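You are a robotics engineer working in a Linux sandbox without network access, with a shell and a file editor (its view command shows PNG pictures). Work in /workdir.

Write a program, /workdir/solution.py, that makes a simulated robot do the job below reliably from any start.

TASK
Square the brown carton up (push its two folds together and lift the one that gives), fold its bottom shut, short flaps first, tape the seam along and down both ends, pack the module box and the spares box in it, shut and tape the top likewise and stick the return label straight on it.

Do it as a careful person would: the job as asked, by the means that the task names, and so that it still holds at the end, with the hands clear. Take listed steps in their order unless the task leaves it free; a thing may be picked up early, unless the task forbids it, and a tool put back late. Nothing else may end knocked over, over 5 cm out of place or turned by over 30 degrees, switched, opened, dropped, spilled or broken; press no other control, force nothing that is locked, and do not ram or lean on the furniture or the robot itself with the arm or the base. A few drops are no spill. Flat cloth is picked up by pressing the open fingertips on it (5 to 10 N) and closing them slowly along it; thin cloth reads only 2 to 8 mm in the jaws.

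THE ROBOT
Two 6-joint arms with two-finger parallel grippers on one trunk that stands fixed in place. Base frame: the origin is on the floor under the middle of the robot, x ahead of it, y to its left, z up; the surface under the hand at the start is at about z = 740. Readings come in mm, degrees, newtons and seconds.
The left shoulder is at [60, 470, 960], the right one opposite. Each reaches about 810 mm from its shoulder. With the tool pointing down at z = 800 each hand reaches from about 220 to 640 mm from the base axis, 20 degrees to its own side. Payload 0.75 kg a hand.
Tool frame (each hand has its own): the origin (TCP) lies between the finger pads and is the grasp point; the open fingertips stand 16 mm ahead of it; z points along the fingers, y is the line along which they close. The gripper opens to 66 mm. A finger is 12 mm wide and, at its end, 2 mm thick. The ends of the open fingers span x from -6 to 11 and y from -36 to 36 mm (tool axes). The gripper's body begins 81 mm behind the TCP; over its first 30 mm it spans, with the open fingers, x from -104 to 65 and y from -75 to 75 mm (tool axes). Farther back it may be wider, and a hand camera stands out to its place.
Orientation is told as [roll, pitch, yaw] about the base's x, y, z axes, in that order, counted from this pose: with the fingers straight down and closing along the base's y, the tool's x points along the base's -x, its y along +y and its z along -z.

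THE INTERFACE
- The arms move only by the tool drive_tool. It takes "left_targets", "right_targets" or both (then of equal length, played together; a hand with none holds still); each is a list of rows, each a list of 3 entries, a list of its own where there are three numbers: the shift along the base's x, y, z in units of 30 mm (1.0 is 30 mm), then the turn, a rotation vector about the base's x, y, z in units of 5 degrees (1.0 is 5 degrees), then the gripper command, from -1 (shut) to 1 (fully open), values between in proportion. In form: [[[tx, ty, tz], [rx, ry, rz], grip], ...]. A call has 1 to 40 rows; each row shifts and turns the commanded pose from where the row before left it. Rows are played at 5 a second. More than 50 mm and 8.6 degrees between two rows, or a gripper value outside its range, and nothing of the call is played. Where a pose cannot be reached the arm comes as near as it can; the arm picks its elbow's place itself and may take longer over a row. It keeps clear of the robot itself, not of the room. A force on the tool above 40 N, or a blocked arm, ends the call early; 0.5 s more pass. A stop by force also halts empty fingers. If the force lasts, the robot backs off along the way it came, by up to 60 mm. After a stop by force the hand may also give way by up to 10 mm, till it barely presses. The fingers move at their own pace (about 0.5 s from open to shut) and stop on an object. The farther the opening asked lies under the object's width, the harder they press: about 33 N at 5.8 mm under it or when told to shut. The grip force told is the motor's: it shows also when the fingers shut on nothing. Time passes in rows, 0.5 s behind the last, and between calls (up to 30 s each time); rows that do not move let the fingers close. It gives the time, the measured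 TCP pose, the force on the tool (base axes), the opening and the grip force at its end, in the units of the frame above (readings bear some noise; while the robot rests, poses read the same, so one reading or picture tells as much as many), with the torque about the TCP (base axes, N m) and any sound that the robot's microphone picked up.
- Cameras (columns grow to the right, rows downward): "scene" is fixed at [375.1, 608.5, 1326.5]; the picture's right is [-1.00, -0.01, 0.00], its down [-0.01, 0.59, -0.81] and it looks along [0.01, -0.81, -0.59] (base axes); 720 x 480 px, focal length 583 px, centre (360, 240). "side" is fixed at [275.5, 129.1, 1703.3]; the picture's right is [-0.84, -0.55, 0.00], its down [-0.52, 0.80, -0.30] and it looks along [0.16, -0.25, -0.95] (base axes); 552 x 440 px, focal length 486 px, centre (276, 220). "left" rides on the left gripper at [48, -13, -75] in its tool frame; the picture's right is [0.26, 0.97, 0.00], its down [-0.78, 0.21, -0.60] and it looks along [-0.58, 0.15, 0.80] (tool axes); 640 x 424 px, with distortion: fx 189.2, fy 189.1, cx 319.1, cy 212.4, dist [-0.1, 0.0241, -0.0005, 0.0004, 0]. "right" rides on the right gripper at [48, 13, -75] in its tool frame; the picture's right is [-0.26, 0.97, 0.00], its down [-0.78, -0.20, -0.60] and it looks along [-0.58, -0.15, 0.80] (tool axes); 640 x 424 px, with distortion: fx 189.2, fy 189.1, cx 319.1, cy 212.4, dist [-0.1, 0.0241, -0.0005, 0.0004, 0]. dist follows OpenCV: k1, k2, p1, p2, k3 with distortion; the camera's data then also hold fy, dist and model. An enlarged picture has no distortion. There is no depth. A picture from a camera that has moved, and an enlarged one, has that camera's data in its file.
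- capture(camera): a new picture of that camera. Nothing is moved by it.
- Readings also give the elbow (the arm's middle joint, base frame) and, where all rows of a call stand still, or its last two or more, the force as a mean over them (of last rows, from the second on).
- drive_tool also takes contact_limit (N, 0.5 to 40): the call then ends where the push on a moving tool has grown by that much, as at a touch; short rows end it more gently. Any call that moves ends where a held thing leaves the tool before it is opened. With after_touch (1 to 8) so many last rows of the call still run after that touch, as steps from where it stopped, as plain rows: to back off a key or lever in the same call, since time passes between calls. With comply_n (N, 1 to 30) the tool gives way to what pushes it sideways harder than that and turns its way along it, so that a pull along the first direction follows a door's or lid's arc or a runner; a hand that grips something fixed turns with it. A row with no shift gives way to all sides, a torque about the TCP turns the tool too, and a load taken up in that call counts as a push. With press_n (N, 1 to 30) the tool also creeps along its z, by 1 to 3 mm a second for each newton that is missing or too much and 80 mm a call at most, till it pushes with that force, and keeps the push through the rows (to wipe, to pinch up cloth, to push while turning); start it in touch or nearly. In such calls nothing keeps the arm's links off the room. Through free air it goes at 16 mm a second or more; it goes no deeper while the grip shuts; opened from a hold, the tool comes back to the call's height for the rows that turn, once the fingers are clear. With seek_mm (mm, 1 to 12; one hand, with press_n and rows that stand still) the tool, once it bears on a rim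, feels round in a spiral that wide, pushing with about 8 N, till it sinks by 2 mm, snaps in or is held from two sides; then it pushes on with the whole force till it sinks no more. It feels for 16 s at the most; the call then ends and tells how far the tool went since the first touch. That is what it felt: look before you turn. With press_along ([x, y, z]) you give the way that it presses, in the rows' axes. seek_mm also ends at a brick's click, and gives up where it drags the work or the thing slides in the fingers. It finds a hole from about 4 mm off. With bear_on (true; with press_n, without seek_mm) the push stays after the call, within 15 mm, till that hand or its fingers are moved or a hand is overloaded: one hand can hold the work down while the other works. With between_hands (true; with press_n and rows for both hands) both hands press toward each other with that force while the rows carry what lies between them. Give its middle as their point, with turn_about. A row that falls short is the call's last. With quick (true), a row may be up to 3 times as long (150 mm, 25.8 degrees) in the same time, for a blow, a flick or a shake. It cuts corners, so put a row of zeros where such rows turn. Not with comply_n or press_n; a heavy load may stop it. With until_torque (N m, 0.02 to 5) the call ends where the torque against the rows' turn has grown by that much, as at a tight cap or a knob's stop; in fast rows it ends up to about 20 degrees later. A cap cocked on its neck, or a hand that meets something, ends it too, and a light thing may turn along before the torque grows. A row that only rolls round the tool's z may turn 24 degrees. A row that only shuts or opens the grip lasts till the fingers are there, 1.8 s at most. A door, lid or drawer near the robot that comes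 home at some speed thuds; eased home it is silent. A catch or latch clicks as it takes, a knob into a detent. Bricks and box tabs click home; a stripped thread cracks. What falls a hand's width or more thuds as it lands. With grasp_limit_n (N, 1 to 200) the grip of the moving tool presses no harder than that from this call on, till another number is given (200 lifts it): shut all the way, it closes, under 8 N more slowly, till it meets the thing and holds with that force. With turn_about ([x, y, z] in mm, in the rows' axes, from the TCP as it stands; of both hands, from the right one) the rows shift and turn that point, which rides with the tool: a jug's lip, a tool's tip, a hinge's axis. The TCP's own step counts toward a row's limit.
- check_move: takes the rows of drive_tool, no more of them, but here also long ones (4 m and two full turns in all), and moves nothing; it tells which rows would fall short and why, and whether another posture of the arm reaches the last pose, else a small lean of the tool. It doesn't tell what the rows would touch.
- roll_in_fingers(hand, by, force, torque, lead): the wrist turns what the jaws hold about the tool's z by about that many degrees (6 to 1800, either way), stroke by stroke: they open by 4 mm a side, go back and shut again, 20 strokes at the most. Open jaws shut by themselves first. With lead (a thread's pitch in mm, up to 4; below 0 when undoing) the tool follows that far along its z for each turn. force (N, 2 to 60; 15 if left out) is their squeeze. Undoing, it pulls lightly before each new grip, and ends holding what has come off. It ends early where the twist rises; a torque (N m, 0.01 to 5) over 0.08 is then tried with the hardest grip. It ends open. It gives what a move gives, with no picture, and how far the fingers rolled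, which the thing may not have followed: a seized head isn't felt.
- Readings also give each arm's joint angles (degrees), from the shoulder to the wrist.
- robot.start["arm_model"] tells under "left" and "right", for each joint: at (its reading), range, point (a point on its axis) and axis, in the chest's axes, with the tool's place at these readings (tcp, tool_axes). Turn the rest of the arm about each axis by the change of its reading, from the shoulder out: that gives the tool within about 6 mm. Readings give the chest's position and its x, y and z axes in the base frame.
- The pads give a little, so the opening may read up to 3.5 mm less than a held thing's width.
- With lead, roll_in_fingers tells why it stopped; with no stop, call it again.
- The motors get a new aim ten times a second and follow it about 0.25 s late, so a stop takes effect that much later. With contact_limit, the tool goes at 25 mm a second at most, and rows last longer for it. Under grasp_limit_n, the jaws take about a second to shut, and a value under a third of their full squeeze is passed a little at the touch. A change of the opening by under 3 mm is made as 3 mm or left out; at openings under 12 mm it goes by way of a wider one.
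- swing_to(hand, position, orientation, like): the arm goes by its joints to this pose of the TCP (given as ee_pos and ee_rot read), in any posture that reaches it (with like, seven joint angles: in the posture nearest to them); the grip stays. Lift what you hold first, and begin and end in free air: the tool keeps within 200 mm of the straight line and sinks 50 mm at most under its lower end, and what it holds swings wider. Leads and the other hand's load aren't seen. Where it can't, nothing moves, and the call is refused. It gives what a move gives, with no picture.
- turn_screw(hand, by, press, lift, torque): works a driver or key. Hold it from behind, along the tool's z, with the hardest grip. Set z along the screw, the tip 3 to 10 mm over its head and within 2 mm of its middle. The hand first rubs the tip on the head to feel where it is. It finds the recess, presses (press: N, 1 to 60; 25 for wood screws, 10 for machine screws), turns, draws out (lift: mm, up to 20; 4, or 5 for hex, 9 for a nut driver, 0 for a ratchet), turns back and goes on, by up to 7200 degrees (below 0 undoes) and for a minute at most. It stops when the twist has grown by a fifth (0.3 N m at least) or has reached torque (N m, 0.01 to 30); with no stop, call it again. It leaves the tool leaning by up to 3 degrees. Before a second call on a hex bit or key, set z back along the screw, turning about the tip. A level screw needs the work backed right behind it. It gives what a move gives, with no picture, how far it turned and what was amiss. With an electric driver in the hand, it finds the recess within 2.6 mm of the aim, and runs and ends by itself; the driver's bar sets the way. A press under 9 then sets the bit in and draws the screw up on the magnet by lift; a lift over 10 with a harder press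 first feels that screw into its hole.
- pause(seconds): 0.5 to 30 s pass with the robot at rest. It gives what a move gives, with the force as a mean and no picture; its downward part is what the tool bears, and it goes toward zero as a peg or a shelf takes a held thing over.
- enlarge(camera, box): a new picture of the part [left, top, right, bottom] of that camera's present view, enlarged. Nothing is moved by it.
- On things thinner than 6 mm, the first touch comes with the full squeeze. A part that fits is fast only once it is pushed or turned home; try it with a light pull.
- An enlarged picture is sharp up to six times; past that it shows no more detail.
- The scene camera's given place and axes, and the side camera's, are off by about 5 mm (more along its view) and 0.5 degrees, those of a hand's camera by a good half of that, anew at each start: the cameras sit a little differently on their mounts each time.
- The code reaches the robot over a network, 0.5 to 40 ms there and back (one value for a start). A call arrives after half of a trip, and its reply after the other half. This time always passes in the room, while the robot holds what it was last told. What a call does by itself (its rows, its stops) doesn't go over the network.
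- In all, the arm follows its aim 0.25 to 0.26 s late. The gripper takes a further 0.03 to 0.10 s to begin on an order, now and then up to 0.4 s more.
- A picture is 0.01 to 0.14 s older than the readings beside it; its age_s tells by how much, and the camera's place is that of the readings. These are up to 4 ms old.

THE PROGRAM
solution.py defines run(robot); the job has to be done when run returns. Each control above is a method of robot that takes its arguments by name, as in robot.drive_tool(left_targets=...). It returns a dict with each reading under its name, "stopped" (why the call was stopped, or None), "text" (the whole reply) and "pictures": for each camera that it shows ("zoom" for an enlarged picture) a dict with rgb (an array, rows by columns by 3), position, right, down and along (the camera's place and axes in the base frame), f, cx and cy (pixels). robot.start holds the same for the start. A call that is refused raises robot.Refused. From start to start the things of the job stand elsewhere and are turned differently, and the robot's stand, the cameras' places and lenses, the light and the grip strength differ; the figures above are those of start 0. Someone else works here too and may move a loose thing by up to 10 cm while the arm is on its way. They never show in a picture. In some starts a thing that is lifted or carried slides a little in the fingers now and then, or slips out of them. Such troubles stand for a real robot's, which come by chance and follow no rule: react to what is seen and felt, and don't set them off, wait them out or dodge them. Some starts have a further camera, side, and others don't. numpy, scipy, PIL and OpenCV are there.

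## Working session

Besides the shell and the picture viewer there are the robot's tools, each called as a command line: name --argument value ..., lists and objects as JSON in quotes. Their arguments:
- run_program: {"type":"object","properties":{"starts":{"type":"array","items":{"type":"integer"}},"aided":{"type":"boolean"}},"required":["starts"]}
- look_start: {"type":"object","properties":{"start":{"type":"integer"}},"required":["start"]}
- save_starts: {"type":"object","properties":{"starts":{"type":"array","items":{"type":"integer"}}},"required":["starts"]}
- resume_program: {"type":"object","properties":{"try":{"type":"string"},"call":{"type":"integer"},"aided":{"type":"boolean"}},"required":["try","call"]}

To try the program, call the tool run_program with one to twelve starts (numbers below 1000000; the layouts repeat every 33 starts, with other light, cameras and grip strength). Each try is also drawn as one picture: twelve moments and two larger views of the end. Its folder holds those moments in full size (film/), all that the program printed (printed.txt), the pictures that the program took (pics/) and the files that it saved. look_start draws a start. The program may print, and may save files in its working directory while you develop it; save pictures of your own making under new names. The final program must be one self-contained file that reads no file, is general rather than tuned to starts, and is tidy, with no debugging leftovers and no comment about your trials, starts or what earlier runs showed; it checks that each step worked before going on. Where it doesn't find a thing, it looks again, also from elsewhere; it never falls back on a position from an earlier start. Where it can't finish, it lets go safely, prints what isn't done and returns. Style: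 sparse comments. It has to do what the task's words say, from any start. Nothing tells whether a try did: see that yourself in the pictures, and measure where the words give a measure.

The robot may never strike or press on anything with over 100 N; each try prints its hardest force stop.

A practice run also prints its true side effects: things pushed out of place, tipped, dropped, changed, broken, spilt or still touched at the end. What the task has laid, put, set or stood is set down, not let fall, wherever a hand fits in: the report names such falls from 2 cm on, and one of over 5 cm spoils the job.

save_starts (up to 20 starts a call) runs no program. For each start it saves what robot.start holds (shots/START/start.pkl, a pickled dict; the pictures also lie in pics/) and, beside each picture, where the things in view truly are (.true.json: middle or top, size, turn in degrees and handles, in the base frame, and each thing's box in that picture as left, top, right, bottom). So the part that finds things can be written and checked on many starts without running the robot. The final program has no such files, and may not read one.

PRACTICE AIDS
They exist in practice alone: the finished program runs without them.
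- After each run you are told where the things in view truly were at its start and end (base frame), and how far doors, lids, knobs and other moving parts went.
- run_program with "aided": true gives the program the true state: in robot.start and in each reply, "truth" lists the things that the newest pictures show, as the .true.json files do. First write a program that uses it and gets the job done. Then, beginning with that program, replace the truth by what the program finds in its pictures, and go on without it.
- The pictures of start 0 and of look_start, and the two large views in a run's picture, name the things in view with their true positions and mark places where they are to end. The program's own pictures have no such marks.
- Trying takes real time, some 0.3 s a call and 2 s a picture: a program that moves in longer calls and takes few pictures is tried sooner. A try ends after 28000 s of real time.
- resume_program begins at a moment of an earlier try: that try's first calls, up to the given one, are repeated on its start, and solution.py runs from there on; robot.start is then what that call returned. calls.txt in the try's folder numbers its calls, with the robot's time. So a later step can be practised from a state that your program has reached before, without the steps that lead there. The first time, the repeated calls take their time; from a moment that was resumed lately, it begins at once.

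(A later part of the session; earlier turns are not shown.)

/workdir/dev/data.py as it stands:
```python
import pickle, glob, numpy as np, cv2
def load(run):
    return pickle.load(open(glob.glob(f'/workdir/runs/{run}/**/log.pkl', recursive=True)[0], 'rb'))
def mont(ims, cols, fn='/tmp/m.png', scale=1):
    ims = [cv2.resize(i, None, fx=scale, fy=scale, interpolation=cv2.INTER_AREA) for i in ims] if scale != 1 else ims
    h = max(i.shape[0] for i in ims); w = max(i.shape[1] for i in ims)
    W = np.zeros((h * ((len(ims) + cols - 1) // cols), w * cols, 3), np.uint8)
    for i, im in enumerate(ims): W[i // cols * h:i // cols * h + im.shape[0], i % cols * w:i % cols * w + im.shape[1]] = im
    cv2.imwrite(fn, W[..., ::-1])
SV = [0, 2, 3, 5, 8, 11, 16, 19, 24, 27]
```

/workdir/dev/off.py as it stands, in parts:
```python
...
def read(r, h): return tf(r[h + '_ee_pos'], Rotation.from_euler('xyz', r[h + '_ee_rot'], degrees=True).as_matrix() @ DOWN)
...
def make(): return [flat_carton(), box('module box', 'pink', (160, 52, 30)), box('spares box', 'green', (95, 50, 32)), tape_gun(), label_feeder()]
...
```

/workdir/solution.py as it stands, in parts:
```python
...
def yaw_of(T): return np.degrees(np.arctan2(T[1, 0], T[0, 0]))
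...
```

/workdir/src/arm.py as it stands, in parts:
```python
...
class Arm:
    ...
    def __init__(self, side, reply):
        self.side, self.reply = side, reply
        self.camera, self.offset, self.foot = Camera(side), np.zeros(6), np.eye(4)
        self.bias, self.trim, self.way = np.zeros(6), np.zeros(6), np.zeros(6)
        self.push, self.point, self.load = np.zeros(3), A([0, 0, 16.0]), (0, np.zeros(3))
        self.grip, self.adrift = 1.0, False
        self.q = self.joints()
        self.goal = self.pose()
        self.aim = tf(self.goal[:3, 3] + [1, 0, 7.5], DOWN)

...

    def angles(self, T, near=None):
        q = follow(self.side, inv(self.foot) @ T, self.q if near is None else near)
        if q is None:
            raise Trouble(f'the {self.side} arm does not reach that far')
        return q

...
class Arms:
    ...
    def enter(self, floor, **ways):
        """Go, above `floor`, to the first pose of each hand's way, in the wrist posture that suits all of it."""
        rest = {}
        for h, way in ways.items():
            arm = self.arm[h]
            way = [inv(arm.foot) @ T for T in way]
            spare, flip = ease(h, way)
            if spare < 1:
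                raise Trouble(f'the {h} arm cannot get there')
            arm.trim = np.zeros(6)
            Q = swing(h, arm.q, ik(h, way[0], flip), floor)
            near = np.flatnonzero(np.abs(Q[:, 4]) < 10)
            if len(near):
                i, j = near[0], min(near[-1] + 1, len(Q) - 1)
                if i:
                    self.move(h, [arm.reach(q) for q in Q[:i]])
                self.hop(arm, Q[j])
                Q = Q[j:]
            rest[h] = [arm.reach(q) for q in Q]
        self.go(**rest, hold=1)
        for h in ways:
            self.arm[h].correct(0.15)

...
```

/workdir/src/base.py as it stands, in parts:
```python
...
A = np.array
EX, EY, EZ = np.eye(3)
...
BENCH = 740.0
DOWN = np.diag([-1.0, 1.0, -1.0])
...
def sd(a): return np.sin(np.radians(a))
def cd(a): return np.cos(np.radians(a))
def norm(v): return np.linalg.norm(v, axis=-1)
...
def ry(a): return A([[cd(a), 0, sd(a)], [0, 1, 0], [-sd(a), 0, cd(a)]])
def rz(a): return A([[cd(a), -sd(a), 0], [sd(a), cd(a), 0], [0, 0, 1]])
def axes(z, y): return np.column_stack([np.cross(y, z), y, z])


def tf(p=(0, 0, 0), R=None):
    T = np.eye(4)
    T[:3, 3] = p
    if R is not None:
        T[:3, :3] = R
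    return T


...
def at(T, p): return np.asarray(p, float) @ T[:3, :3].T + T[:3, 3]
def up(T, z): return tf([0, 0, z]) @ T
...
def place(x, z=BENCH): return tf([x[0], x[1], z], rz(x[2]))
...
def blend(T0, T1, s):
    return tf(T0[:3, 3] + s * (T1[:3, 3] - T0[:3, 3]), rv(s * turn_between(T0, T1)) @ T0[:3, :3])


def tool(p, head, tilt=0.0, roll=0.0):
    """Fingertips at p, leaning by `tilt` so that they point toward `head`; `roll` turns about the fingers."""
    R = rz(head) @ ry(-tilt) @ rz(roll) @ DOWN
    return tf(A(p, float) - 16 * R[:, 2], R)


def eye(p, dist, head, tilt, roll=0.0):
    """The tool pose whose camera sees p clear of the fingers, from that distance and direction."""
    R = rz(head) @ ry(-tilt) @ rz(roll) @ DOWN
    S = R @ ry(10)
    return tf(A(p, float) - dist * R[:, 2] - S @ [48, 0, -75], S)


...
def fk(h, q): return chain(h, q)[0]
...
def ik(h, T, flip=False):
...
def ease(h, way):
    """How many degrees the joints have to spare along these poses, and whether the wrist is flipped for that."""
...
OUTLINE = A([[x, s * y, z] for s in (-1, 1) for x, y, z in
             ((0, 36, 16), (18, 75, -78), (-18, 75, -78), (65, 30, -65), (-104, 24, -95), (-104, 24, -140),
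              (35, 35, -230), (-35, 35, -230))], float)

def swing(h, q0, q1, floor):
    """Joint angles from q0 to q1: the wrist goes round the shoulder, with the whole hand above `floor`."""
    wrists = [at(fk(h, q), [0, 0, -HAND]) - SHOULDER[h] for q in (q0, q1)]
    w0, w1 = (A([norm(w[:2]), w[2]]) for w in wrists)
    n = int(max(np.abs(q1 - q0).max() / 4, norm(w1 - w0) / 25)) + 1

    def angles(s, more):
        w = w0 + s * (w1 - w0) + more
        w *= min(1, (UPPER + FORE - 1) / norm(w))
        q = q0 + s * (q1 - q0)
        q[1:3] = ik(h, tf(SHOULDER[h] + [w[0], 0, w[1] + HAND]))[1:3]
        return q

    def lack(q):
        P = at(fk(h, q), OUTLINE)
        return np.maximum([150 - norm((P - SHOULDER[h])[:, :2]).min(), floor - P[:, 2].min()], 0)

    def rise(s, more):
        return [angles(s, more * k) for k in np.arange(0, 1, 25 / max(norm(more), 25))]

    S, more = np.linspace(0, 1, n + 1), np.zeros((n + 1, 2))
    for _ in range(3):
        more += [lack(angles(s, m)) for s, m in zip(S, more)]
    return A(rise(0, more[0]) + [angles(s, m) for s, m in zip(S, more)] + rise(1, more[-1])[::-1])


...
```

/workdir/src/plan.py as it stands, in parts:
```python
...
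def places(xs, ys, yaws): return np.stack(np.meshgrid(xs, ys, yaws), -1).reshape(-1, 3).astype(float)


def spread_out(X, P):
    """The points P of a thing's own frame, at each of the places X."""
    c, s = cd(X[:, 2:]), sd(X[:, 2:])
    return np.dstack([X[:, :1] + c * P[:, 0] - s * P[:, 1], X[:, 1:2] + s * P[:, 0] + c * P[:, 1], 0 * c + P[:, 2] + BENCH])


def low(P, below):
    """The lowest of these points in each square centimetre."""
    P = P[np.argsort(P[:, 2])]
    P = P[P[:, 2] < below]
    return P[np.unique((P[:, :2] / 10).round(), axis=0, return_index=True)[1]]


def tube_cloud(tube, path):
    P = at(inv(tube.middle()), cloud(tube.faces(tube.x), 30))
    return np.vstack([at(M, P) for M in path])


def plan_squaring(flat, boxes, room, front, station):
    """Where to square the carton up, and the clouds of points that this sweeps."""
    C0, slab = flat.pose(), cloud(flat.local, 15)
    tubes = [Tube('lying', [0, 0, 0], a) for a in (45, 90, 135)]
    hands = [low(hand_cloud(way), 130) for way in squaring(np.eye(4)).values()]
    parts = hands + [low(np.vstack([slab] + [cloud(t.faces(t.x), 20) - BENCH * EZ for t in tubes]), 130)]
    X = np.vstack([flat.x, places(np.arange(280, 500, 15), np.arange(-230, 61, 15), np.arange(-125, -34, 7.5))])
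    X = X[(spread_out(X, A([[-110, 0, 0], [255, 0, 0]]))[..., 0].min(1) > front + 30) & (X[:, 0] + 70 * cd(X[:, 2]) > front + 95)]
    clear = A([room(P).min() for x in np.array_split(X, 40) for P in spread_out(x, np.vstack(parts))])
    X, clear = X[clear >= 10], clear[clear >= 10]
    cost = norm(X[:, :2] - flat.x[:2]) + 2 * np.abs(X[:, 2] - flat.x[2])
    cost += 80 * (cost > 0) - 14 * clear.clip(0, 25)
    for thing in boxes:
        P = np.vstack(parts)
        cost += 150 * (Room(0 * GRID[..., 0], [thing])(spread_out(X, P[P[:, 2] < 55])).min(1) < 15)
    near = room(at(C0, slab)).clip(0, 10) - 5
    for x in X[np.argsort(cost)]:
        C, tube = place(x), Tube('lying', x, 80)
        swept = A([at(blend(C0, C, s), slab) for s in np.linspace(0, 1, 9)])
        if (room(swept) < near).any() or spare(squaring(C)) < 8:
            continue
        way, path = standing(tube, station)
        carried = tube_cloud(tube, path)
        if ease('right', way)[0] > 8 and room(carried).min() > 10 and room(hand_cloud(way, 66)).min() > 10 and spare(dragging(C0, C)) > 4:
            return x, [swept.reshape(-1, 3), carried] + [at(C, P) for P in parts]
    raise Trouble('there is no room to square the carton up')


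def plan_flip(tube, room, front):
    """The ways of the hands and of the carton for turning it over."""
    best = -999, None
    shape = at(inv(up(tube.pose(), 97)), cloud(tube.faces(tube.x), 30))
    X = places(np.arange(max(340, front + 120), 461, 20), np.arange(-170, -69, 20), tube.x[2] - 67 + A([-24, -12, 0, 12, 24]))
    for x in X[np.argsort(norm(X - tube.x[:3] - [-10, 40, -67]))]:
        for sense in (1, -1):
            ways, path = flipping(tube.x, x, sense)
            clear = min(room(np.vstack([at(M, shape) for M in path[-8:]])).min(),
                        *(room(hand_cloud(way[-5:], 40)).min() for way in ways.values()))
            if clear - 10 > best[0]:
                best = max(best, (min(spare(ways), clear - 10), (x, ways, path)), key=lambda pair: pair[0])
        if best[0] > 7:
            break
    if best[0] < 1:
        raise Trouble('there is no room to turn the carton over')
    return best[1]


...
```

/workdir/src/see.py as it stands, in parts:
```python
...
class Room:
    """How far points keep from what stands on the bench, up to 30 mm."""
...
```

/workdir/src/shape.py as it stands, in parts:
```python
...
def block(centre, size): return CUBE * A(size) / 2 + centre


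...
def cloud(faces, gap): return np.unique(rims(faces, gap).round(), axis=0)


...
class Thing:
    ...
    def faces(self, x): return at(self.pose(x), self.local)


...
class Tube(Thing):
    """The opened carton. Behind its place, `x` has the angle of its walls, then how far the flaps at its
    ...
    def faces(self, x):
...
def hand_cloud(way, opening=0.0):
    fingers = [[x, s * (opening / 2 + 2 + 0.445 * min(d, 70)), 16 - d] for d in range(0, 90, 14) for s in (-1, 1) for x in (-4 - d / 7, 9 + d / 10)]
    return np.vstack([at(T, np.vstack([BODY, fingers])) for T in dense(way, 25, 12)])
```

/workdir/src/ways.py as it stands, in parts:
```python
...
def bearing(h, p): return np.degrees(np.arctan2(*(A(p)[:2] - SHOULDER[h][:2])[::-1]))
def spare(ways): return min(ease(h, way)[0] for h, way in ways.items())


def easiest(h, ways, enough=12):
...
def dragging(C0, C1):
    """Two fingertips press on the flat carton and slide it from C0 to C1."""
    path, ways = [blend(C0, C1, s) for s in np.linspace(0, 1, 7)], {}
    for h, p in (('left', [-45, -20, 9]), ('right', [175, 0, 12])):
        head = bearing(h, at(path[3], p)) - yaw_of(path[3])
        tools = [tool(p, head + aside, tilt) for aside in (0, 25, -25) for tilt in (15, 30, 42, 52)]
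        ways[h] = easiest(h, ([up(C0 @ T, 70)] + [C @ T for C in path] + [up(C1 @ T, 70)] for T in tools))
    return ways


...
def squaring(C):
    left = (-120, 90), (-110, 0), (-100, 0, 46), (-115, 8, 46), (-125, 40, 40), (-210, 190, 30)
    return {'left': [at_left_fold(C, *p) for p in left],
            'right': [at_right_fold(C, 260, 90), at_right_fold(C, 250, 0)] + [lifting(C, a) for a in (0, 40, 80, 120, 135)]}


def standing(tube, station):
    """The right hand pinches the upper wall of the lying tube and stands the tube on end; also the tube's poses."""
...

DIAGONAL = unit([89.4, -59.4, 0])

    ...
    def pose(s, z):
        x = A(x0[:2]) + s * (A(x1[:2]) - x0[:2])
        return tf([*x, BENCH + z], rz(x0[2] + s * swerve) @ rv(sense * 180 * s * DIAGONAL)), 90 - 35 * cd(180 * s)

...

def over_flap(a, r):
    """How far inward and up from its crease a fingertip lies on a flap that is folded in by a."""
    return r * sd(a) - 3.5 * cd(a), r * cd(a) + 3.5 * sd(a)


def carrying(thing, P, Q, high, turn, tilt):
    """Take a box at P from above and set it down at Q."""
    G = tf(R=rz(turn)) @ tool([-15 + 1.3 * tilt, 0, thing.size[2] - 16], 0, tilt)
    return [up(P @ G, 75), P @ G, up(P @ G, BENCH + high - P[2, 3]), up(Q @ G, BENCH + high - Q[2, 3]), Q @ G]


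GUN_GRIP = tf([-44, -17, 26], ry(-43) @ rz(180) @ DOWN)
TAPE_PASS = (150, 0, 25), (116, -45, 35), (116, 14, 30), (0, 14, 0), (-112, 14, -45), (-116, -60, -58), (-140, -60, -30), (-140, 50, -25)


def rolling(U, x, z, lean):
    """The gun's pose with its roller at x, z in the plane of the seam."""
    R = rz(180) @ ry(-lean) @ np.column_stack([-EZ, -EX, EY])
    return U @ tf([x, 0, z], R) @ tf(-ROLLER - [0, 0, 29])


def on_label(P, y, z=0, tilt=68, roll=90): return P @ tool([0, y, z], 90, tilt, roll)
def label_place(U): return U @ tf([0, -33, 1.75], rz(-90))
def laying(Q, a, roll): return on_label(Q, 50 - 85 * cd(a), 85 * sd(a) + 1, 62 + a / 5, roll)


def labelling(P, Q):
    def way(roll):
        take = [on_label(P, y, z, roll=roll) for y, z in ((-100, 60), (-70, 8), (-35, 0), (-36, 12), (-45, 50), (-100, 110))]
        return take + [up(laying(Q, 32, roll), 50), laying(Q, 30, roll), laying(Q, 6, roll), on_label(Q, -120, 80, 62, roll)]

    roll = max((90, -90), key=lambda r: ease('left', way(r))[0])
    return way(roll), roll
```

View /tmp/m.png

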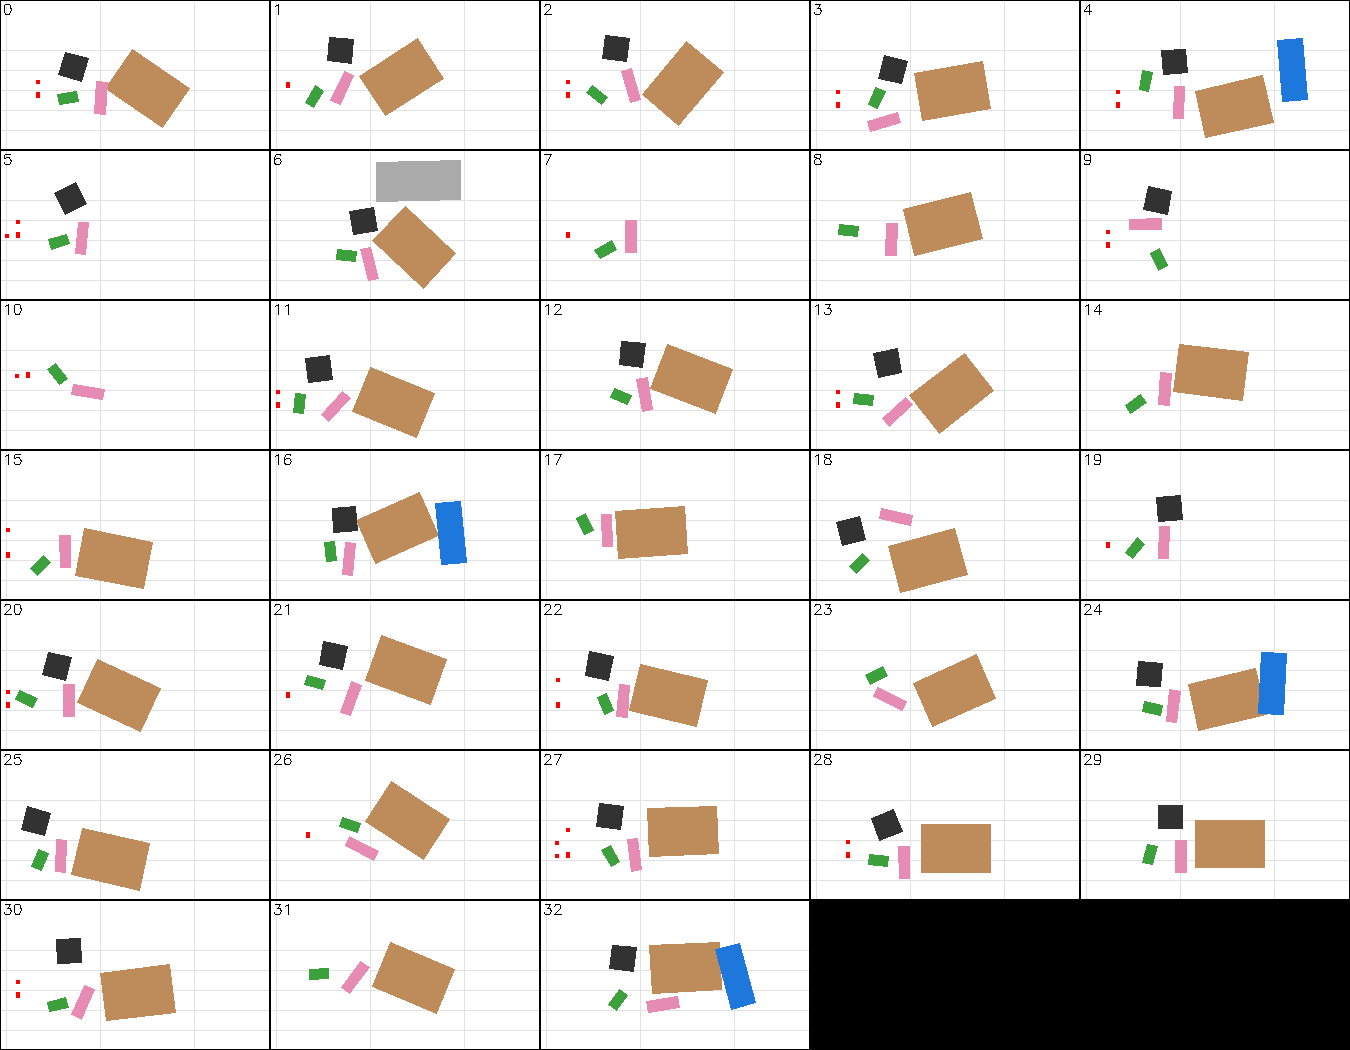

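```bash
cd /workdir/dev; cat > p3.py <<'E'
exec(open('off.py').read())
for yaw in (-120, -105, -90, -75, -60, -45):
    print('yaw', yaw)
    for x in (280, 320, 360, 400, 440):
        print(x, ' '.join('%3d/%3d' % tuple(round(ease(h, w)[0]) for h, w in squaring(place([x, y, yaw])).items()) for y in range(100, -221, -40)))
C = place([300, 40, -75])
for h, w in squaring(C).items():
    for T in w: print(h, ik(h, T))
for s in (5, 24):
    X = pickle.load(open(f'/tmp/cal{s}.pkl', 'rb'))[0]; G = place(X[3]) @ GUN_GRIP; print(X[3], [ik('right', up(G, z)) for z in (0, 50, 150)])
for s in SV: print(s, A(pickle.load(open(f'/tmp/cal{s}.pkl', 'rb'))[0][3:]).ravel())
E
OMP_NUM_THREADS=1 python3 p3.py
```

```text
yaw -120
280  31/  8  29/  0  27/ -6  24/-17  21/-99  18/-99  13/-99   7/-99  -4/-99
320  27/ -9  25/-26  23/-24  21/ -7  17/-43  13/-99   8/-99   0/-99 -99/  6
360  23/-28  21/-43  19/ -9  16/-28  12/ -2   7/  9   0/  8 -99/  9 -99/ 12
400  18/-12  16/-44  13/-15  10/ -2   5/ 12  -2/ 17 -99/ 15 -99/ 16 -99/ 19
440  12/-21   9/-13   6/  6   1/ 11 -99/ 18 -99/ 22 -99/ 23 -99/ 24 -99/ 26
yaw -105
280  35/ -2  34/  0  33/ 11  31/ 14  28/ 11  25/ 10  22/ 11  17/ 14  11/ 17
320  33/ 11  32/ 13  30/ 18  28/ 21  25/ 19  22/ 18  18/ 18  14/ 21   6/ 24
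360  30/ 18  29/ 20  27/ 23  24/ 25  22/ 27  18/ 26  14/ 26   8/ 28  -3/ 31
400  26/ 22  25/ 24  23/ 26  20/ 28  17/ 29  13/ 30   9/ 31   0/ 33 -99/ 34
440  22/ 17  20/ 25  18/ 29  15/ 30  12/ 31   7/ 32   0/ 33 -99/ 34 -99/ 35
yaw -90
280  32/ 27  30/ 28  27/ 29  24/ 30  21/ 30  20/ 29  20/ 30  21/ 31  18/ 31
320  32/ 29  30/ 30  28/ 31  26/ 31  25/ 32  25/ 33  24/ 34  20/ 35  15/ 36
360  33/ 25  31/ 31  30/ 32  29/ 33  28/ 33  25/ 34  21/ 35  17/ 36  10/ 37
400  32/ 19  31/ 26  29/ 32  27/ 34  25/ 34  22/ 35  18/ 36  12/ 36   4/ 37
440  29/ 11  28/ 20  26/ 27  24/ 32  21/ 35  18/ 35  13/ 35   6/ 34 -99/ 33
yaw -75
280  20/ 29  16/ 34  11/ 34   7/ 35 -11/ 35 -32/ 36 -34/ 36 -35/ 37 -88/ 37
320  25/ 25  22/ 31  17/ 35  10/ 36  -3/ 36  -4/ 37 -13/ 37 -12/ 37 -16/ 36
360  29/ 19  25/ 27  19/ 31  12/ 32   8/ 33   7/ 33   5/ 33   0/ 33   8/ 32
400  28/ 12  24/ 21  21/ 26  18/ 28  18/ 28  14/ 29  14/ 29  12/ 28  11/ 27
440  28/-99  26/ 13  24/ 21  23/ 22  22/ 23  21/ 24  19/ 23  13/ 23   5/ 22
yaw -60
280  -4/ 24 -43/ 26 -36/ 28 -10/ 30 -12/ 31 -12/ 32  -2/ 32   7/ 32  10/ 31
320 -25/ 18 -40/ 21  -7/ 24 -39/ 25 -36/ 26 -26/ 27 -21/ 27  -5/ 27   3/ 27
360   3/ 10 -12/ 15 -33/ 18 -46/ 20  -2/ 21 -36/ 22 -44/ 22 -31/ 22   3/ 21
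400  14/-99   8/  7  -4/ 10 -47/ 13 -86/ 14  -5/ 15  -7/ 16 -38/ 15   2/ 15
440  18/-99   8/-99  -7/ -1 -15/  3 -29/  5 -37/  6 -90/  7 -14/  7   5/  6
yaw -45
280  17/  5  22/ 10  23/ 14  21/ 17  21/ 19  24/ 21  24/ 22  21/ 22  14/ 22
320   5/-99  14/  0  17/  6  15/ 10  16/ 12  21/ 14  22/ 15  20/ 16  13/ 16
360 -16/-99   4/-99  11/-99   6/ -2  11/  2  17/  5  19/  7  18/  7  11/  8
400 -38/-99 -16/-99  -3/-99  -7/-99   7/-99  11/-99  16/-99  14/-99   8/-99
440  -4/-99 -43/-99 -42/-99 -19/-99  -6/-99   7/-99  11/-99  11/-99   4/-99
left [ 49.2   5.9 135.7  49.6  16.6  18.9]
left [ 50.1  24.7 134.6 119.   13.9 -51.7]
left [ 46.5  31.  140.  146.4  38.3 -83.1]
left [ 44.8  28.5 143.1 144.9  39.  -83.3]
left [ 45.6  17.3 143.5 131.1  24.8 -67.3]
left [ 37.9 -23.5 141.7  27.7  40.4  35. ]
right [ 22.3  19.7 116.1  47.7  50.3 -26.1]
right [ 23.8  33.8 115.9  59.2  41.3 -40.9]
right [ 25.1  33.3 115.7  59.3  41.1 -39.5]
right [ 23.7  24.8 116.4  67.7  55.  -41. ]
right [ 35.9  21.  110.1  66.9  51.  -25.1]
right [52.1 28.8 91.4 40.5 44.7 11.5]
right [55.  33.9 87.  40.6 42.5 13.4]
[ 502.9 -406.9   10.7] [array([  2.8,  26.7, 137.7, 168.3,  27.6,   4.6]), array([  2.8,  15.7, 138.6, 162.1,  17.8,  11.3]), array([  2.8,  -2.7, 134.6,  45.1,   7.6, 129.3])]
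[ 429.5 -466.8   -2.8] [array([  -1.5,   23.3,  153.9, -178.7,   40.2,   -0.1]), array([  -1.5,    7.8,  155.1, -178. ,   25.9,   -0.9]), array([  -1.5,  -17.6,  149.9,  -10.4,    4.8, -168.8])]
0 [ 443.7 -524.2   11.   488.7  141.8 -105.7]
2 [ 492.2 -485.9   22.1  569.2  123.5  -97.2]
3 [ 438.6 -497.6    6.1  470.5   94.2 -103.4]
5 [ 502.9 -406.9   10.7  583.9  131.9  -61.3]
8 [ 521.5 -420.5   23.7  638.9  140.3  -60.6]
11 [ 531.5 -413.1   -3.1  469.1  251.8  -82.2]
16 [ 433.2 -403.2    6.3  466.6  124.4  -86.2]
19 [ 490.7 -471.1   -1.2  523.    47.7  -84.9]
24 [ 429.5 -466.8   -2.8  446.2  149.4  -93.3]
27 [ 396.8 -469.2   15.2  482.5  159.1  -97.6]
```

```bash
cd /workdir/dev; cat geo.py; python3 - <<'E'
import json,glob
t=json.load(open('/workdir/shots/0/pics/000_scene.true.json'))
for x in t['things']:
    if x['name'] in ('brown carton','brown carton left wall','brown carton back top flap','return label','module box','brown carton inside'): print(x)
E
ls ../runs | tail -25 | tr '\n' ' '; ls ../runs/079_start28; head -5 ../runs/079_start28/calls.txt; grep -n "w[0-9]\.[0-9]" ../runs/07[0-9]_start28/log.txt | awk -F: '{print $1}' | uniq -c
```

```text
def sd(a): return np.sin(np.radians(a))
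def cd(a): return np.cos(np.radians(a))
def grid(x, y, z, step=9.):
    g = [np.linspace(a, b, int(np.ceil((b - a) / step)) + 1) for a, b in (x, y, z)]
    P = np.stack(np.meshgrid(*g), -1).reshape(-1, 3)
    return P[((P == P.min(0)) | (P == P.max(0))).sum(1) >= 1]
BODY = np.vstack([grid((-18, 18), (-73, 73), (-110, -78), 12), grid((30, 65), (-30, 30), (-110, -65), 15), grid((-104, -18), (-24, 24), (-140, -95), 16), grid((-30, 30), (-30, 30), (-230, -110), 30)])
def fingers(w, first=0):
    return A([[x, s * (w / 2 + t), z] for z in np.arange(16 - first, -70, -8.) for s in (-1, 1) for t in (0, 2 + 0.445 * min(16 - z, 70)) for x in (-3 - (16 - z) * .15, 9 + (16 - z) * .1)])
def gap(P, T, half):
    """Signed distance of points to a box."""
    d = np.abs(at(inv(T), P)) - half
    return np.linalg.norm(np.maximum(d, 0), axis=-1) + np.minimum(d.max(-1), 0)
def panels(C, a=90., **f):
    """Walls and flaps of the carton lying on its front wall; C is the middle of that wall's outer face."""
    out = {}
    c = [A([-100, 0, 3.5]), A([100, 0, 3.5])]; c += [c[1] + 140 * A([cd(a), 0, sd(a)]), c[0] + 140 * A([cd(a), 0, sd(a)])]
    for i, n in enumerate('frbl'):
        p, q = c[i], c[(i + 1) % 4]; u = unit(q - p); m = np.cross(u, EY); L = np.linalg.norm(q - p); H = 44 if i % 2 else 48
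        W = C @ tf((p + q) / 2 - 1.75 * m, np.column_stack([u, EY, m]))
        out[n + 'w'] = (W, A([L / 2, H, 1.75]))
        for e, s in (('b', -1), ('t', 1)):
            out[n + e] = (W @ tf([0, s * H, 0], rx(s * f.get(n + e, 0))) @ tf([0, s * 36, 0]), A([L / 2 - 3, 36, 1.75]))
    return out
def worst(P, boxes):
    return min((round(float(gap(P, *v).min())), n) for n, v in boxes.items())
{'name': 'brown carton', 'centre': [447.0, -181.0, 742.0], 'size': [200.0, 96.0, 4.0], 'yaw': -125.0, 'tilt': 0, 'foot_top_z': [740.0, 743.0], 'box': [259, 235, 362, 284]}
{'name': 'module box', 'centre': [360.0, -5.0, 755.0], 'size': [160.0, 52.0, 30.0], 'yaw': -3.0, 'tilt': 0, 'foot_top_z': [740.0, 770.0], 'box': [316, 285, 432, 329]}
{'name': 'brown carton inside', 'top': [413.0, -157.0, 813.0], 'size': [188.0, 128.0], 'yaw': -125.0}
{'name': 'return label', 'centre': [484.0, 142.0, 815.0], 'size': [64.0, 100.0, 0.0], 'yaw': -106.0, 'tilt': 0, 'foot_top_z': [814.0, 816.0], 'box': [218, 327, 319, 385]}
{'name': 'brown carton left wall', 'centre': [464.0, -156.0, 748.0], 'moves': 'turns', 'axis': [-0.82, 0.58, 0.0], 'pivot': [424.0, -214.0, 749.0], 'now': 2.0, 'shut_open': [90.0, 0.0], 'box': [260, 217, 357, 281]}
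{'name': 'brown carton back top flap', 'centre': [435.0, -344.0, 751.0], 'handles': [[457.0, -359.0, 751.0]], 'moves': 'turns', 'axis': [0.58, 0.82, 0.0], 'pivot': [405.0, -323.0, 751.0], 'now': 0.0, 'shut_open': [90.0, 0.0], 'box': [285, 160, 377, 215]}
066_start28 067_start28 068_start28 069_start28 070_start28 071_start28 072_start28 073_start28 074_start28 075_start28 076_start28 077_start28 078_start28 079_start28 080_start28 081_start0 081_start11 081_start16 081_start19 081_start2 081_start24 081_start27 081_start3 081_start5 081_start8 377_a.png
383_s.png
385_s.png
395_s.png
397_s.png
399_s.png
402_s.png
416_s.png
419_s.png
calls.txt
film
film.png
log.pkl
log.txt
pics
printed.txt
solution.py
1 0.1 s enlarge
2 2.6 s drive_tool
3 3.8 s drive_tool
4 4.7 s drive_tool
5 5.6 s drive_tool
     16 ../runs/074_start28/log.txt
      5 ../runs/076_start28/log.txt
     21 ../runs/077_start28/log.txt
      5 ../runs/078_start28/log.txt
      6 ../runs/079_start28/log.txt
```

```bash
cd /workdir/dev; cat > p3.py <<'E'
exec(open('off.py').read())
for yaw in (-25, -10, 0, 10, 25, 40):
    print('gun yaw', yaw)
    for x in (360, 420, 480, 540, 600):
        print(x, ' '.join('%3d' % round(ease('right', [up(place([x, y, yaw]) @ GUN_GRIP, z) for z in (50, 0)])[0]) for y in range(-320, -641, -40)))
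U = Tube('upright', [410, -178, -46]).rim()
for yaw in (-125, -105, -85, -60):
    print('feeder yaw', yaw)
    for x in (410, 470, 530, 590, 650):
        print(x, ' '.join('%3d/%3d' % (round(ease('left', w[:6])[0]), round(ease('left', w)[0])) for y in range(340, -21, -60) for w in [labelling(up(place([x, y, yaw]), 75), label_place(U))[0]]))
for roll in (90, -90): print(roll, ease('left', [up(laying(label_place(U), 32, roll), 50), laying(label_place(U), 30, roll), laying(label_place(U), 6, roll), on_label(label_place(U), -120, 80, 62, roll)]))
E
OMP_NUM_THREADS=1 python3 p3.py | pr -2 -t -w 150
```

```text
gun yaw -25								   360	20  20	22  25	30  35	39  40	38
360  35	 28  22	 17  13	 11   6	 -2  10					   420	32  32	33  36	37  38	40  37	34
420  38	 36  31	 27  24	 23  12	  0   1					   480	35  36	36  37	38  38	36  33	30
480  38	 37  36	 35  35	 31  20	  8  -3					   540	35  37	36  36	34  33	31  28	25
540  35	 37  37	 36  35	 33  26	 19   7					   600	31  31	30  30	28  26	24  21	18
600  29	 31  33	 34  35	 28  21	 13   6					   feeder yaw -125
gun yaw -10								   410	 8/  8	 7/  7	11/ 11	20/ 18	19/ 18	29/ 18	31/ 18
360  26	 20  15	 11   5	  1  14	 18  24					   470	19/ 18	17/ 18	22/ 18	28/ 18	10/ 18	21/ 18	28/ 18
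420  34	 29  25	 20   7	 -4   9	 21  33					   530	31/ 18	22/ 18	33/ 18	36/ 18	33/ 18	14/ 18	24/ 18
480  36	 35  34	 22   9	 -3   5	 18  31					   590	35/ 18	28/ 18	17/ 18	32/ 18	28/ 18	24/ 18	19/ 18
540  36	 35  31	 27  14	  1   3	 17  21					   650	30/ 18	30/ 18	25/ 18	14/ 18	23/ 18	18/ 18	12/ 12
600  33	 31  24	 17  12	  7   0	  6  11					   feeder yaw -105
gun yaw 0								   410 -99/-99	11/ 11	22/ 18	33/ 18	36/ 18	31/ 18	25/ 18
360  21	 16  12	  0   6	 13  17	 23  30					   470	12/ 12	16/ 18	27/ 18	37/ 18	33/ 18	28/ 18	22/ 18
420  30	 25  12	 -1   4	 17  27	 32  35					   530	23/ 18	28/ 18	23/ 18	34/ 18	30/ 18	25/ 18	18/ 18
480  35	 24  11	 -1   3	 16  29	 35  35					   590	35/ 18	36/ 18	18/ 18	30/ 18	26/ 18	21/ 18	13/ 13
540  28	 24  13	 -1   4	 18  25	 30  35					   650	33/ 18	31/ 18	15/ 18	25/ 18	21/ 18	15/ 15	 6/  6
600  20	 14   9	  1   7	 10  16	 22  29					   feeder yaw -85
gun yaw 10								   410	18/ 18	30/ 18	38/ 18	34/ 18	29/ 18	22/ 18	14/ 14
360  18	 10  -5	 11  13	 17  23	 29  36					   470	24/ 18	34/ 18	36/ 18	32/ 18	27/ 18	20/ 18	10/ 10
420  17	  4  -2	 11  24	 27  32	 35  37					   530	32/ 18	37/ 18	33/ 18	29/ 18	23/ 18	16/ 16	 6/  6
480  13	  1   2	 14  26	 35  35	 36  37					   590	35/ 18	33/ 18	30/ 18	25/ 18	19/ 18	11/ 11	-3/ -3
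540  12	 -2   6	 19  27	 32  35	 36  35					   650	31/ 18	28/ 18	24/ 18	19/ 18	13/ 13	 2/  2 -99/-99
600   4	 -4   7	 13  19	 26  33	 32  29					   feeder yaw -60
gun yaw 25								   410	39/ 18	35/ 18	30/ 18	24/ 18	15/ 15	 3/  3 -99/-99
360  -2	 11  14	 17  20	 26  32	 38  39					   470	36/ 18	32/ 18	27/ 18	21/ 18	12/ 12	-3/ -3 -99/-99
420   5	 17  26	 28  31	 35  37	 38  39					   530	33/ 18	29/ 18	24/ 18	17/ 17	 7/  7 -99/-99 -99/-99
480  14	 25  35	 35  36	 36  38	 38  35					   590	29/ 18	24/ 18	19/ 18	11/ 11	-2/ -2 -99/-99 -99/-99
540  20	 26  33	 35  36	 37  35	 33  30					   650	23/ 18	18/ 18	12/ 12	 2/  2 -99/-99 -99/-99 -99/-99
600  15	 22  30	 33  33	 31  30	 27  25					   90 (17.842472631058072, True)
gun yaw 40								   -90 (17.842472631058072, False)
```

```bash
cd /workdir/src; python3 - <<'E'
import re
def sub(f, a, b):
    s = open(f).read(); assert s.count(a) == 1, (f, a, s.count(a)); open(f, 'w').write(s.replace(a, b))
sub('base.py', 'def swing(h, q0, q1, floor):', 'def swing(h, q0, q1, floor, outline):')
sub('base.py', 'P = at(fk(h, q), OUTLINE)', 'P = at(fk(h, q), outline)')
sub('arm.py', "self.grip, self.adrift = 1.0, False", "self.grip, self.adrift, self.outline = 1.0, False, OUTLINE")
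sub('arm.py', "ik(h, way[0], flip), floor)", "ik(h, way[0], flip), floor, arm.outline)")
sub('arm.py', "    def angles(self, T, near=None):", """    def bear(self, weight=0.0, points=np.zeros((0, 3))):
        \"\"\"Allow for a held thing, given by points in the tool's frame.\"\"\"
        self.load, self.outline = (weight, points.sum(0) / max(len(points), 1)), np.vstack([OUTLINE, points])

    def angles(self, T, near=None):""")
s = open('ways.py').read()
i, j = s.index('def over_flap'), s.index('def carrying')
s = s[:i] + '''def over_flap(a, r):
    """How far inward and up from its crease a fingertip lies on a flap that is folded in by a."""
    return r * sd(a) - 3.5 * cd(a), r * cd(a) + 3.5 * sd(a)


def short_left(U, a):
    i, z = over_flap(a, np.interp(a, [60, 105], [55, 38]))
    return U @ tool([i - 103.75, -38, z - 4], 0, np.interp(a, [0, 90], [35, 42]), 90)


def short_right(U, a):
    i, z = over_flap(a, 55)
    return U @ tf([68.75 - i, -3, z + 12], axes(-EZ, -EX))


def on_both_short(U): return U @ tf([0, -3, -14], axes(-EZ, -EX))


def long_right(U, a):
    i, z = over_flap(a, np.interp(a, [30, 90], [58, 42]))
    return U @ tool([10, i - 71.75 - np.interp(a, [-30, 0, 30], [18, 7, 2]), z], 150, 25, 180)


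def long_left(U, a):
    """Open fingers: one folds the left long flap, and at the end the other lies on the right one."""
    i, z = over_flap(a, np.interp(a, [30, 90], [58, 38.5]))
    return U @ tool([-55, 38.75 - i, z + 2], 0, 40, 0)


''' + s[j:]
s = s.replace("GUN_GRIP = tf([-44, -17, 26], ry(-43) @ rz(180) @ DOWN)\n", "GUN_GRIP = tf([-44, -17, 26], ry(-43) @ rz(180) @ DOWN)\n")
s = s.replace('''def rolling(U''', '''def over_gun(G): return up(G @ GUN_GRIP, 55) @ tf(R=ry(12))


def rolling(U''')
i = s.index('def on_label')
s = s[:i] + '''def on_label(P, y, z, hold, tilt=68): return P @ tool([0, y, z], 90 + hold[0], tilt, hold[1])
def label_place(U): return U @ tf([0, -33, 1.75], rz(-90))
def laying(Q, a, hold): return on_label(Q, 50 - 85 * cd(a), 85 * sd(a) + 1, hold, 62 + a / 5)


def peeling(P, hold):
    return [on_label(P, y, z, hold) for y, z in ((-100, 60), (-70, 8), (-35, 0), (-36, 12), (-45, 50), (-100, 110))]


def label_hold(P):
    """How the left hand best takes the label at P: how far askew, and which finger on top."""
    holds = [(askew, roll) for askew in (0, -10, -20, 10) for roll in (90, -90)]
    return max(holds, key=lambda hold: min(ease('left', peeling(P, hold))[0], 6))
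'''
open('ways.py', 'w').write(s)
E
cd ../dev; cat > p3.py <<'E'
exec(open('off.py').read())
print(GUN_GRIP[:3, 2], over_gun(np.eye(4))[:3, 2], GUN_GRIP[:3, 0])
for yaw in (-10, 0, 10, 25):
    print('gun yaw', yaw)
    for x in (360, 420, 480, 540, 600):
        print(x, ' '.join('%3d' % round(ease('right', [over_gun(G), G @ GUN_GRIP])[0]) for y in range(-320, -641, -40) for G in [place([x, y, yaw])]))
P = up(place([639, 140, -60.6]), 75); print(label_hold(P), ease('left', peeling(P, label_hold(P))))
U = Tube('upright', [410, -178, -46]).rim(); Q = label_place(U)
print([ease('left', [up(laying(Q, 32, h), 50), laying(Q, 30, h), laying(Q, 6, h), on_label(Q, -120, 80, h, 62)]) for h in ((0, 90), (-10, 90), (-20, 90), (10, 90))])
E
OMP_NUM_THREADS=1 python3 p3.py; grep -h "w[0-9]\.[0-9]" ../runs/07[4-9]_start28/log.txt | cut -c1-170 | awk 'NR%5==0'
```

```text
[ 0.7  0.  -0.7] [ 0.8 -0.  -0.6] [ 0.7 -0.   0.7]
gun yaw -10
360  24  17  12   7 -99   1   9  15  21
420  31  25  21  18   7  -4   9  21  28
480  39  35  32  22   9  -3   5  18  29
540  38  39  36  24  12   0   2  14  26
600  33  34  30  26  16   4  -1  11  18
gun yaw 0
360  18  12   7 -99 -99   9  14  20  27
420  26  21  12  -1   4  17  23  28  34
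480  36  24  11  -1   3  16  29  37  39
540  35  23  11  -1   3  15  27  38  37
600  25  23  12  -1   3  16  23  26  30
gun yaw 10
360  13   9  -5   6   9  14  20  27  34
420  17   4  -2  11  20  23  28  34  39
480  13   1   2  14  26  34  38  39  39
540   9  -3   5  17  28  39  38  37  35
600   7  -4   8  20  26  30  33  32  29
gun yaw 25
360  -2  10  11  14  18  24  31  38  38
420   5  17  22  24  28  33  38  39  39
480  13  25  34  36  39  39  39  38  35
540  20  31  39  39  38  37  35  33  30
600  21  27  32  33  33  31  30  27  25
(-10, 90) (8.773960850192545, True)
[(17.842472631058072, True), (14.159725600366649, True), (-2.600859068454872, True), (14.089976740967913, True)]
[195] l [395 -59 861] e[-3 -2 2] 1d F[-3 8 4] w0.0 | r [ 399 -266 859] e[-1 5 0] 0d F[ 0 -6 4] w0.0
[201] l [399 -54 858] e[-1 1 -1] 0d F[-7 8 3] w0.0 | r [ 399 -267 856] e[ 0 2 -3] 1d F[-5 -2 -0] w0.0
[207] l [399 -30 849] e[ -0  2 -10] 1d F[ 9 -9 -5] w0.0 | r [ 400 -290 855] e[ 1 2 -4] 1d F[ 7 1 -4] w0.0
[187] l [442 -47 870] e[13 5 10] 2d F[-4 8 9] w2.5 | r [ 328 -267 861] e[-1 -1 1] 1d F[-0 -2 9] w2.5
[255] l [ 297 -137 888] e[ 1 -1 -1] 0d F[-5 15 0] w0.0 | r [ 446 -240 891] e[-1 -1 2] 1d F[11 6 -1] w66.0
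[262] l [388 -20 917] e[ 0 -0 -9] 1d F[ 8 -10 -4] w0.0
[273] r [ 310 -285 885] e[-1 -2 7] 1d F[2 1 4] w0.0
[285] r [ 382 -332 975] e[2 0 3] 1d F[11 1 0] w0.0
[368] l [402 88 858] e[-2 0 -7] 1d F[ 4 -8 -8] w0.0
[380] l [ 358 -190 897] e[ 1 1 -1] 0d F[-1 3 -0] w0.0
```

```bash
cd /workdir/src; python3 - <<'E'
def sub(f, a, b):
    s = open(f).read(); assert s.count(a) == 1, (f, a, s.count(a)); open(f, 'w').write(s.replace(a, b))
sub('ways.py', "def over_gun(G): return up(G @ GUN_GRIP, 55) @ tf(R=ry(12))\n", '''def reaching_gun(G):
    grips = [G @ tf(GUN_GRIP[:3, 3], rz(askew) @ GUN_GRIP[:3, :3]) for askew in (0, 3, -3, 6, -6)]
    return easiest('right', ([up(T, 55) @ tf(R=ry(pitch)), up(T, 28), T] for pitch in (8, 0) for T in grips), 5)
''')
sub('ways.py', "DIAGONAL = unit", '''def lookouts(h, p, far):
    """Poses from which that hand's camera sees p, from its own side."""
    return ([eye(p, far, bearing(h, p) + aside, tilt)] for tilt in (40, 30, 50) for aside in (0, -15, 15, -30, 30))


DIAGONAL = unit''')
s = open('plan.py').read()
i, j = s.index('def plan_squaring'), s.index('def plan_flip')
s = s[:i] + '''def plan_squaring(flat, boxes, room, front, station, slack=0):
    """Where to square the carton up, and the clouds of points that this sweeps."""
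    C0, slab, core = flat.pose(), cloud(flat.local, 15), cloud(block([69.5, 0, 6], [315, 218, 1]), 15)
    tubes = [Tube('lying', [0, 0, 0], a) for a in (45, 90, 135)]
    hands = [low(hand_cloud(way), 130) for way in squaring(np.eye(4)).values()]
    parts = hands + [low(np.vstack([slab] + [cloud(t.faces(t.x), 20) - BENCH * EZ for t in tubes]), 130)]
    X = np.vstack([flat.x, places(np.arange(280, 500, 15), np.arange(-230, 91, 15), np.arange(-125, -34, 7.5))])
    edge = np.minimum(spread_out(X, A([[-110, 0, 0], [255, 0, 0]]))[..., 0].min(1) - 30, X[:, 0] + 70 * cd(X[:, 2]) - 95)
    X = X[edge > front - slack]
    clear = A([room(P).min() for x in np.array_split(X, 40) for P in spread_out(x, np.vstack(parts))])
    X, clear = X[clear >= 10 - slack], clear[clear >= 10 - slack]
    cost = norm(X[:, :2] - flat.x[:2]) + 2 * np.abs(X[:, 2] - flat.x[2])
    cost += (80 + 30 * slack) * (cost > 0) - 14 * clear.clip(0, 25)
    for thing in boxes:
        P = np.vstack(parts)
        cost += 150 * (Room(0 * GRID[..., 0], [thing])(spread_out(X, P[P[:, 2] < 55])).min(1) < 15)
    touching = room(at(C0, core)) == 0
    for x in X[np.argsort(cost)]:
        C, tube = place(x), Tube('lying', x, 80)
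        stages = [blend(C0, C, s) for s in np.linspace(0, 1, 9)]
        if (room(A([at(T, core) for T in stages])) == 0)[:, ~touching].any() or spare(squaring(C)) < 8 - slack:
            continue
        way, path = standing(tube, station)
        carried = tube_cloud(tube, path)
        if (min(ease('right', way)[0] - 8, room(carried).min() - 10, room(hand_cloud(way, 66)).min() - 10) > -slack
                and ((x == flat.x).all() or spare(dragging(C0, C)) > 3)):
            return x, [np.vstack([at(T, slab) for T in stages]), carried] + [at(C, P) for P in parts]


''' + s[j:]
s = s.replace('''    """The ways of the hands and of the carton for turning it over."""''', '''    """Where to land the carton when it is turned over, and which way round to turn it."""''')
s = s.replace("(x, ways, path)), key", "(x, sense)), key")
open('plan.py', 'w').write(s)
E
cd ../dev; cat > p1.py <<'E'
exec(open('off.py').read())
for s in map(int, sys.argv[1:]):
    X, _, front, H = pickle.load(open(f'/tmp/cal{s}.pkl', 'rb')); T = make(); H[:, GRID[0, :, 1] < -500] = 0
    for th, x in zip(T, X): th.x = x
    flat, module, spares, gun, feeder = T; t0 = time.time()
    st = A([np.clip(front + 170, 380, 430), -178, -46]); room = Room(H, [gun, feeder])
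    for slack in (0, 3, 6):
        r = plan_squaring(flat, [module, spares], room, front, st, slack)
        if r: break
    if not r: print(s, 'none'); continue
    x, clouds = r; P = np.vstack(clouds[2:])
    print(s, 'slack', slack, 'from', flat.x.round(), 'to', x.round(), 'room', room(P).min(), f'{time.time() - t0:.0f}s', 'gun', ease('right', reaching_gun(gun.pose())))
E
export OMP_NUM_THREADS=1; python3 p1.py 0 2 3 5 8 & python3 p1.py 11 16 19 24 27; wait
```

```text
0 slack 0 from [ 450. -181. -125.] to [ 370. -170. -102.] room 17.342077726786556 0s gun (29.34999734758904, False)
2 slack 0 from [ 372. -172.  -40.] to [ 370. -170. -102.] room 30.0 0s gun (35.770429166134306, False)
3 slack 0 from [ 385. -143.  -79.] to [ 325. -185. -102.] room 14.682675026591028 1s gun (22.102342681277747, False)
5 slack 0 from [ 476.  -83. -109.] to [385.  25. -80.] room 25.0 0s gun (6.718788057712629, False)
8 slack 0 from [465. -99. -76.] to [ 415. -110. -102.] room 25.0 0s gun (35.80837653784056, False)
11 slack 0 from [ 362.  -53. -112.] to [ 385.  -95. -110.] room 30.0 0s gun (16.479191819316668, False)
16 slack 0 from [428. -74. -65.] to [280. -20. -80.] room 20.0 0s gun (8.876811033715029, False)
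19 none
24 slack 0 from [ 335. -174.  -77.] to [ 325. -170. -110.] room 25.0 0s gun (7.290814700958947, False)
27 slack 0 from [ 440. -140.  -87.] to [ 325. -140. -110.] room 30.0 0s gun (18.095049713586803, False)
```

```bash
cd /workdir/src; python3 - <<'E'
def sub(f, a, b):
    s = open(f).read(); assert s.count(a) == 1, (f, a, s.count(a)); open(f, 'w').write(s.replace(a, b))
sub('ways.py', '''    for h, p in (('left', [-45, -20, 9]), ('right', [175, 0, 12])):
        head = bearing(h, at(path[3], p)) - yaw_of(path[3])
        tools = [tool(p, head + aside, tilt) for aside in (0, 25, -25) for tilt in (15, 30, 42, 52)]
''', '''    for h, points in (('left', ([-45, -20, 9], [-75, -75, 8])), ('right', ([175, 0, 12], [175, 70, 11]))):
        tools = [tool(p, bearing(h, at(path[3], p)) - yaw_of(path[3]) + aside, tilt)
                 for p in points for aside in (0, 25, -25) for tilt in (15, 30, 42, 52)]
''')
E
cd ../dev; export OMP_NUM_THREADS=1; python3 p1.py 19 5 8; grep -h -B1 -A12 "true_lying\|^\[2[0-9]\]" ../runs/06[0-9]_start28/log.txt 2>/dev/null | head -5; grep -l "def pop" ../runs/*/solution.py | tr '\n' ' '
```

```text
19 slack 0 from [ 499. -185. -124.] to [340. -80. -88.] room 15.0 0s gun (10.478912566018465, False)
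5 slack 0 from [ 476.  -83. -109.] to [385.  25. -80.] room 25.0 0s gun (6.718788057712629, False)
8 slack 0 from [465. -99. -76.] to [ 415. -110. -102.] room 25.0 0s gun (35.80837653784056, False)
../runs/037_start28/solution.py ../runs/038_start28/solution.py ../runs/039_start28/solution.py ../runs/040_start28/solution.py ../runs/041_start28/solution.py ../runs/042_start28/solution.py ../runs/043_start28/solution.py ../runs/044_start28/solution.py ../runs/045_start28/solution.py ../runs/046_start28/solution.py ../runs/047_start28/solution.py ../runs/048_start28/solution.py ../runs/049_start28/solution.py ../runs/050_start28/solution.py ../runs/051_start28/solution.py ../runs/052_start28/solution.py ../runs/053_start28/solution.py ../runs/054_start28/solution.py ../runs/055_start28/solution.py ../runs/056_start28/solution.py ../runs/057_start28/solution.py ../runs/058_start28/solution.py ../runs/059_start28/solution.py ../runs/060_start28/solution.py ../runs/061_start28/solution.py ../runs/062_start28/solution.py ../runs/063_start28/solution.py ../runs/064_start28/solution.py ../runs/065_start28/solution.py ../runs/066_start28/solution.py ../runs/067_start28/solution.py ../runs/068_start28/solution.py ../runs/069_start28/solution.py ../runs/070_start28/solution.py ../runs/071_start28/solution.py ../runs/072_start28/solution.py ../runs/073_start28/solution.py ../runs/074_start28/solution.py ../runs/075_start28/solution.py ../runs/076_start28/solution.py ../runs/077_start28/solution.py ../runs/078_start28/solution.py ../runs/079_start28/solution.py 
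```

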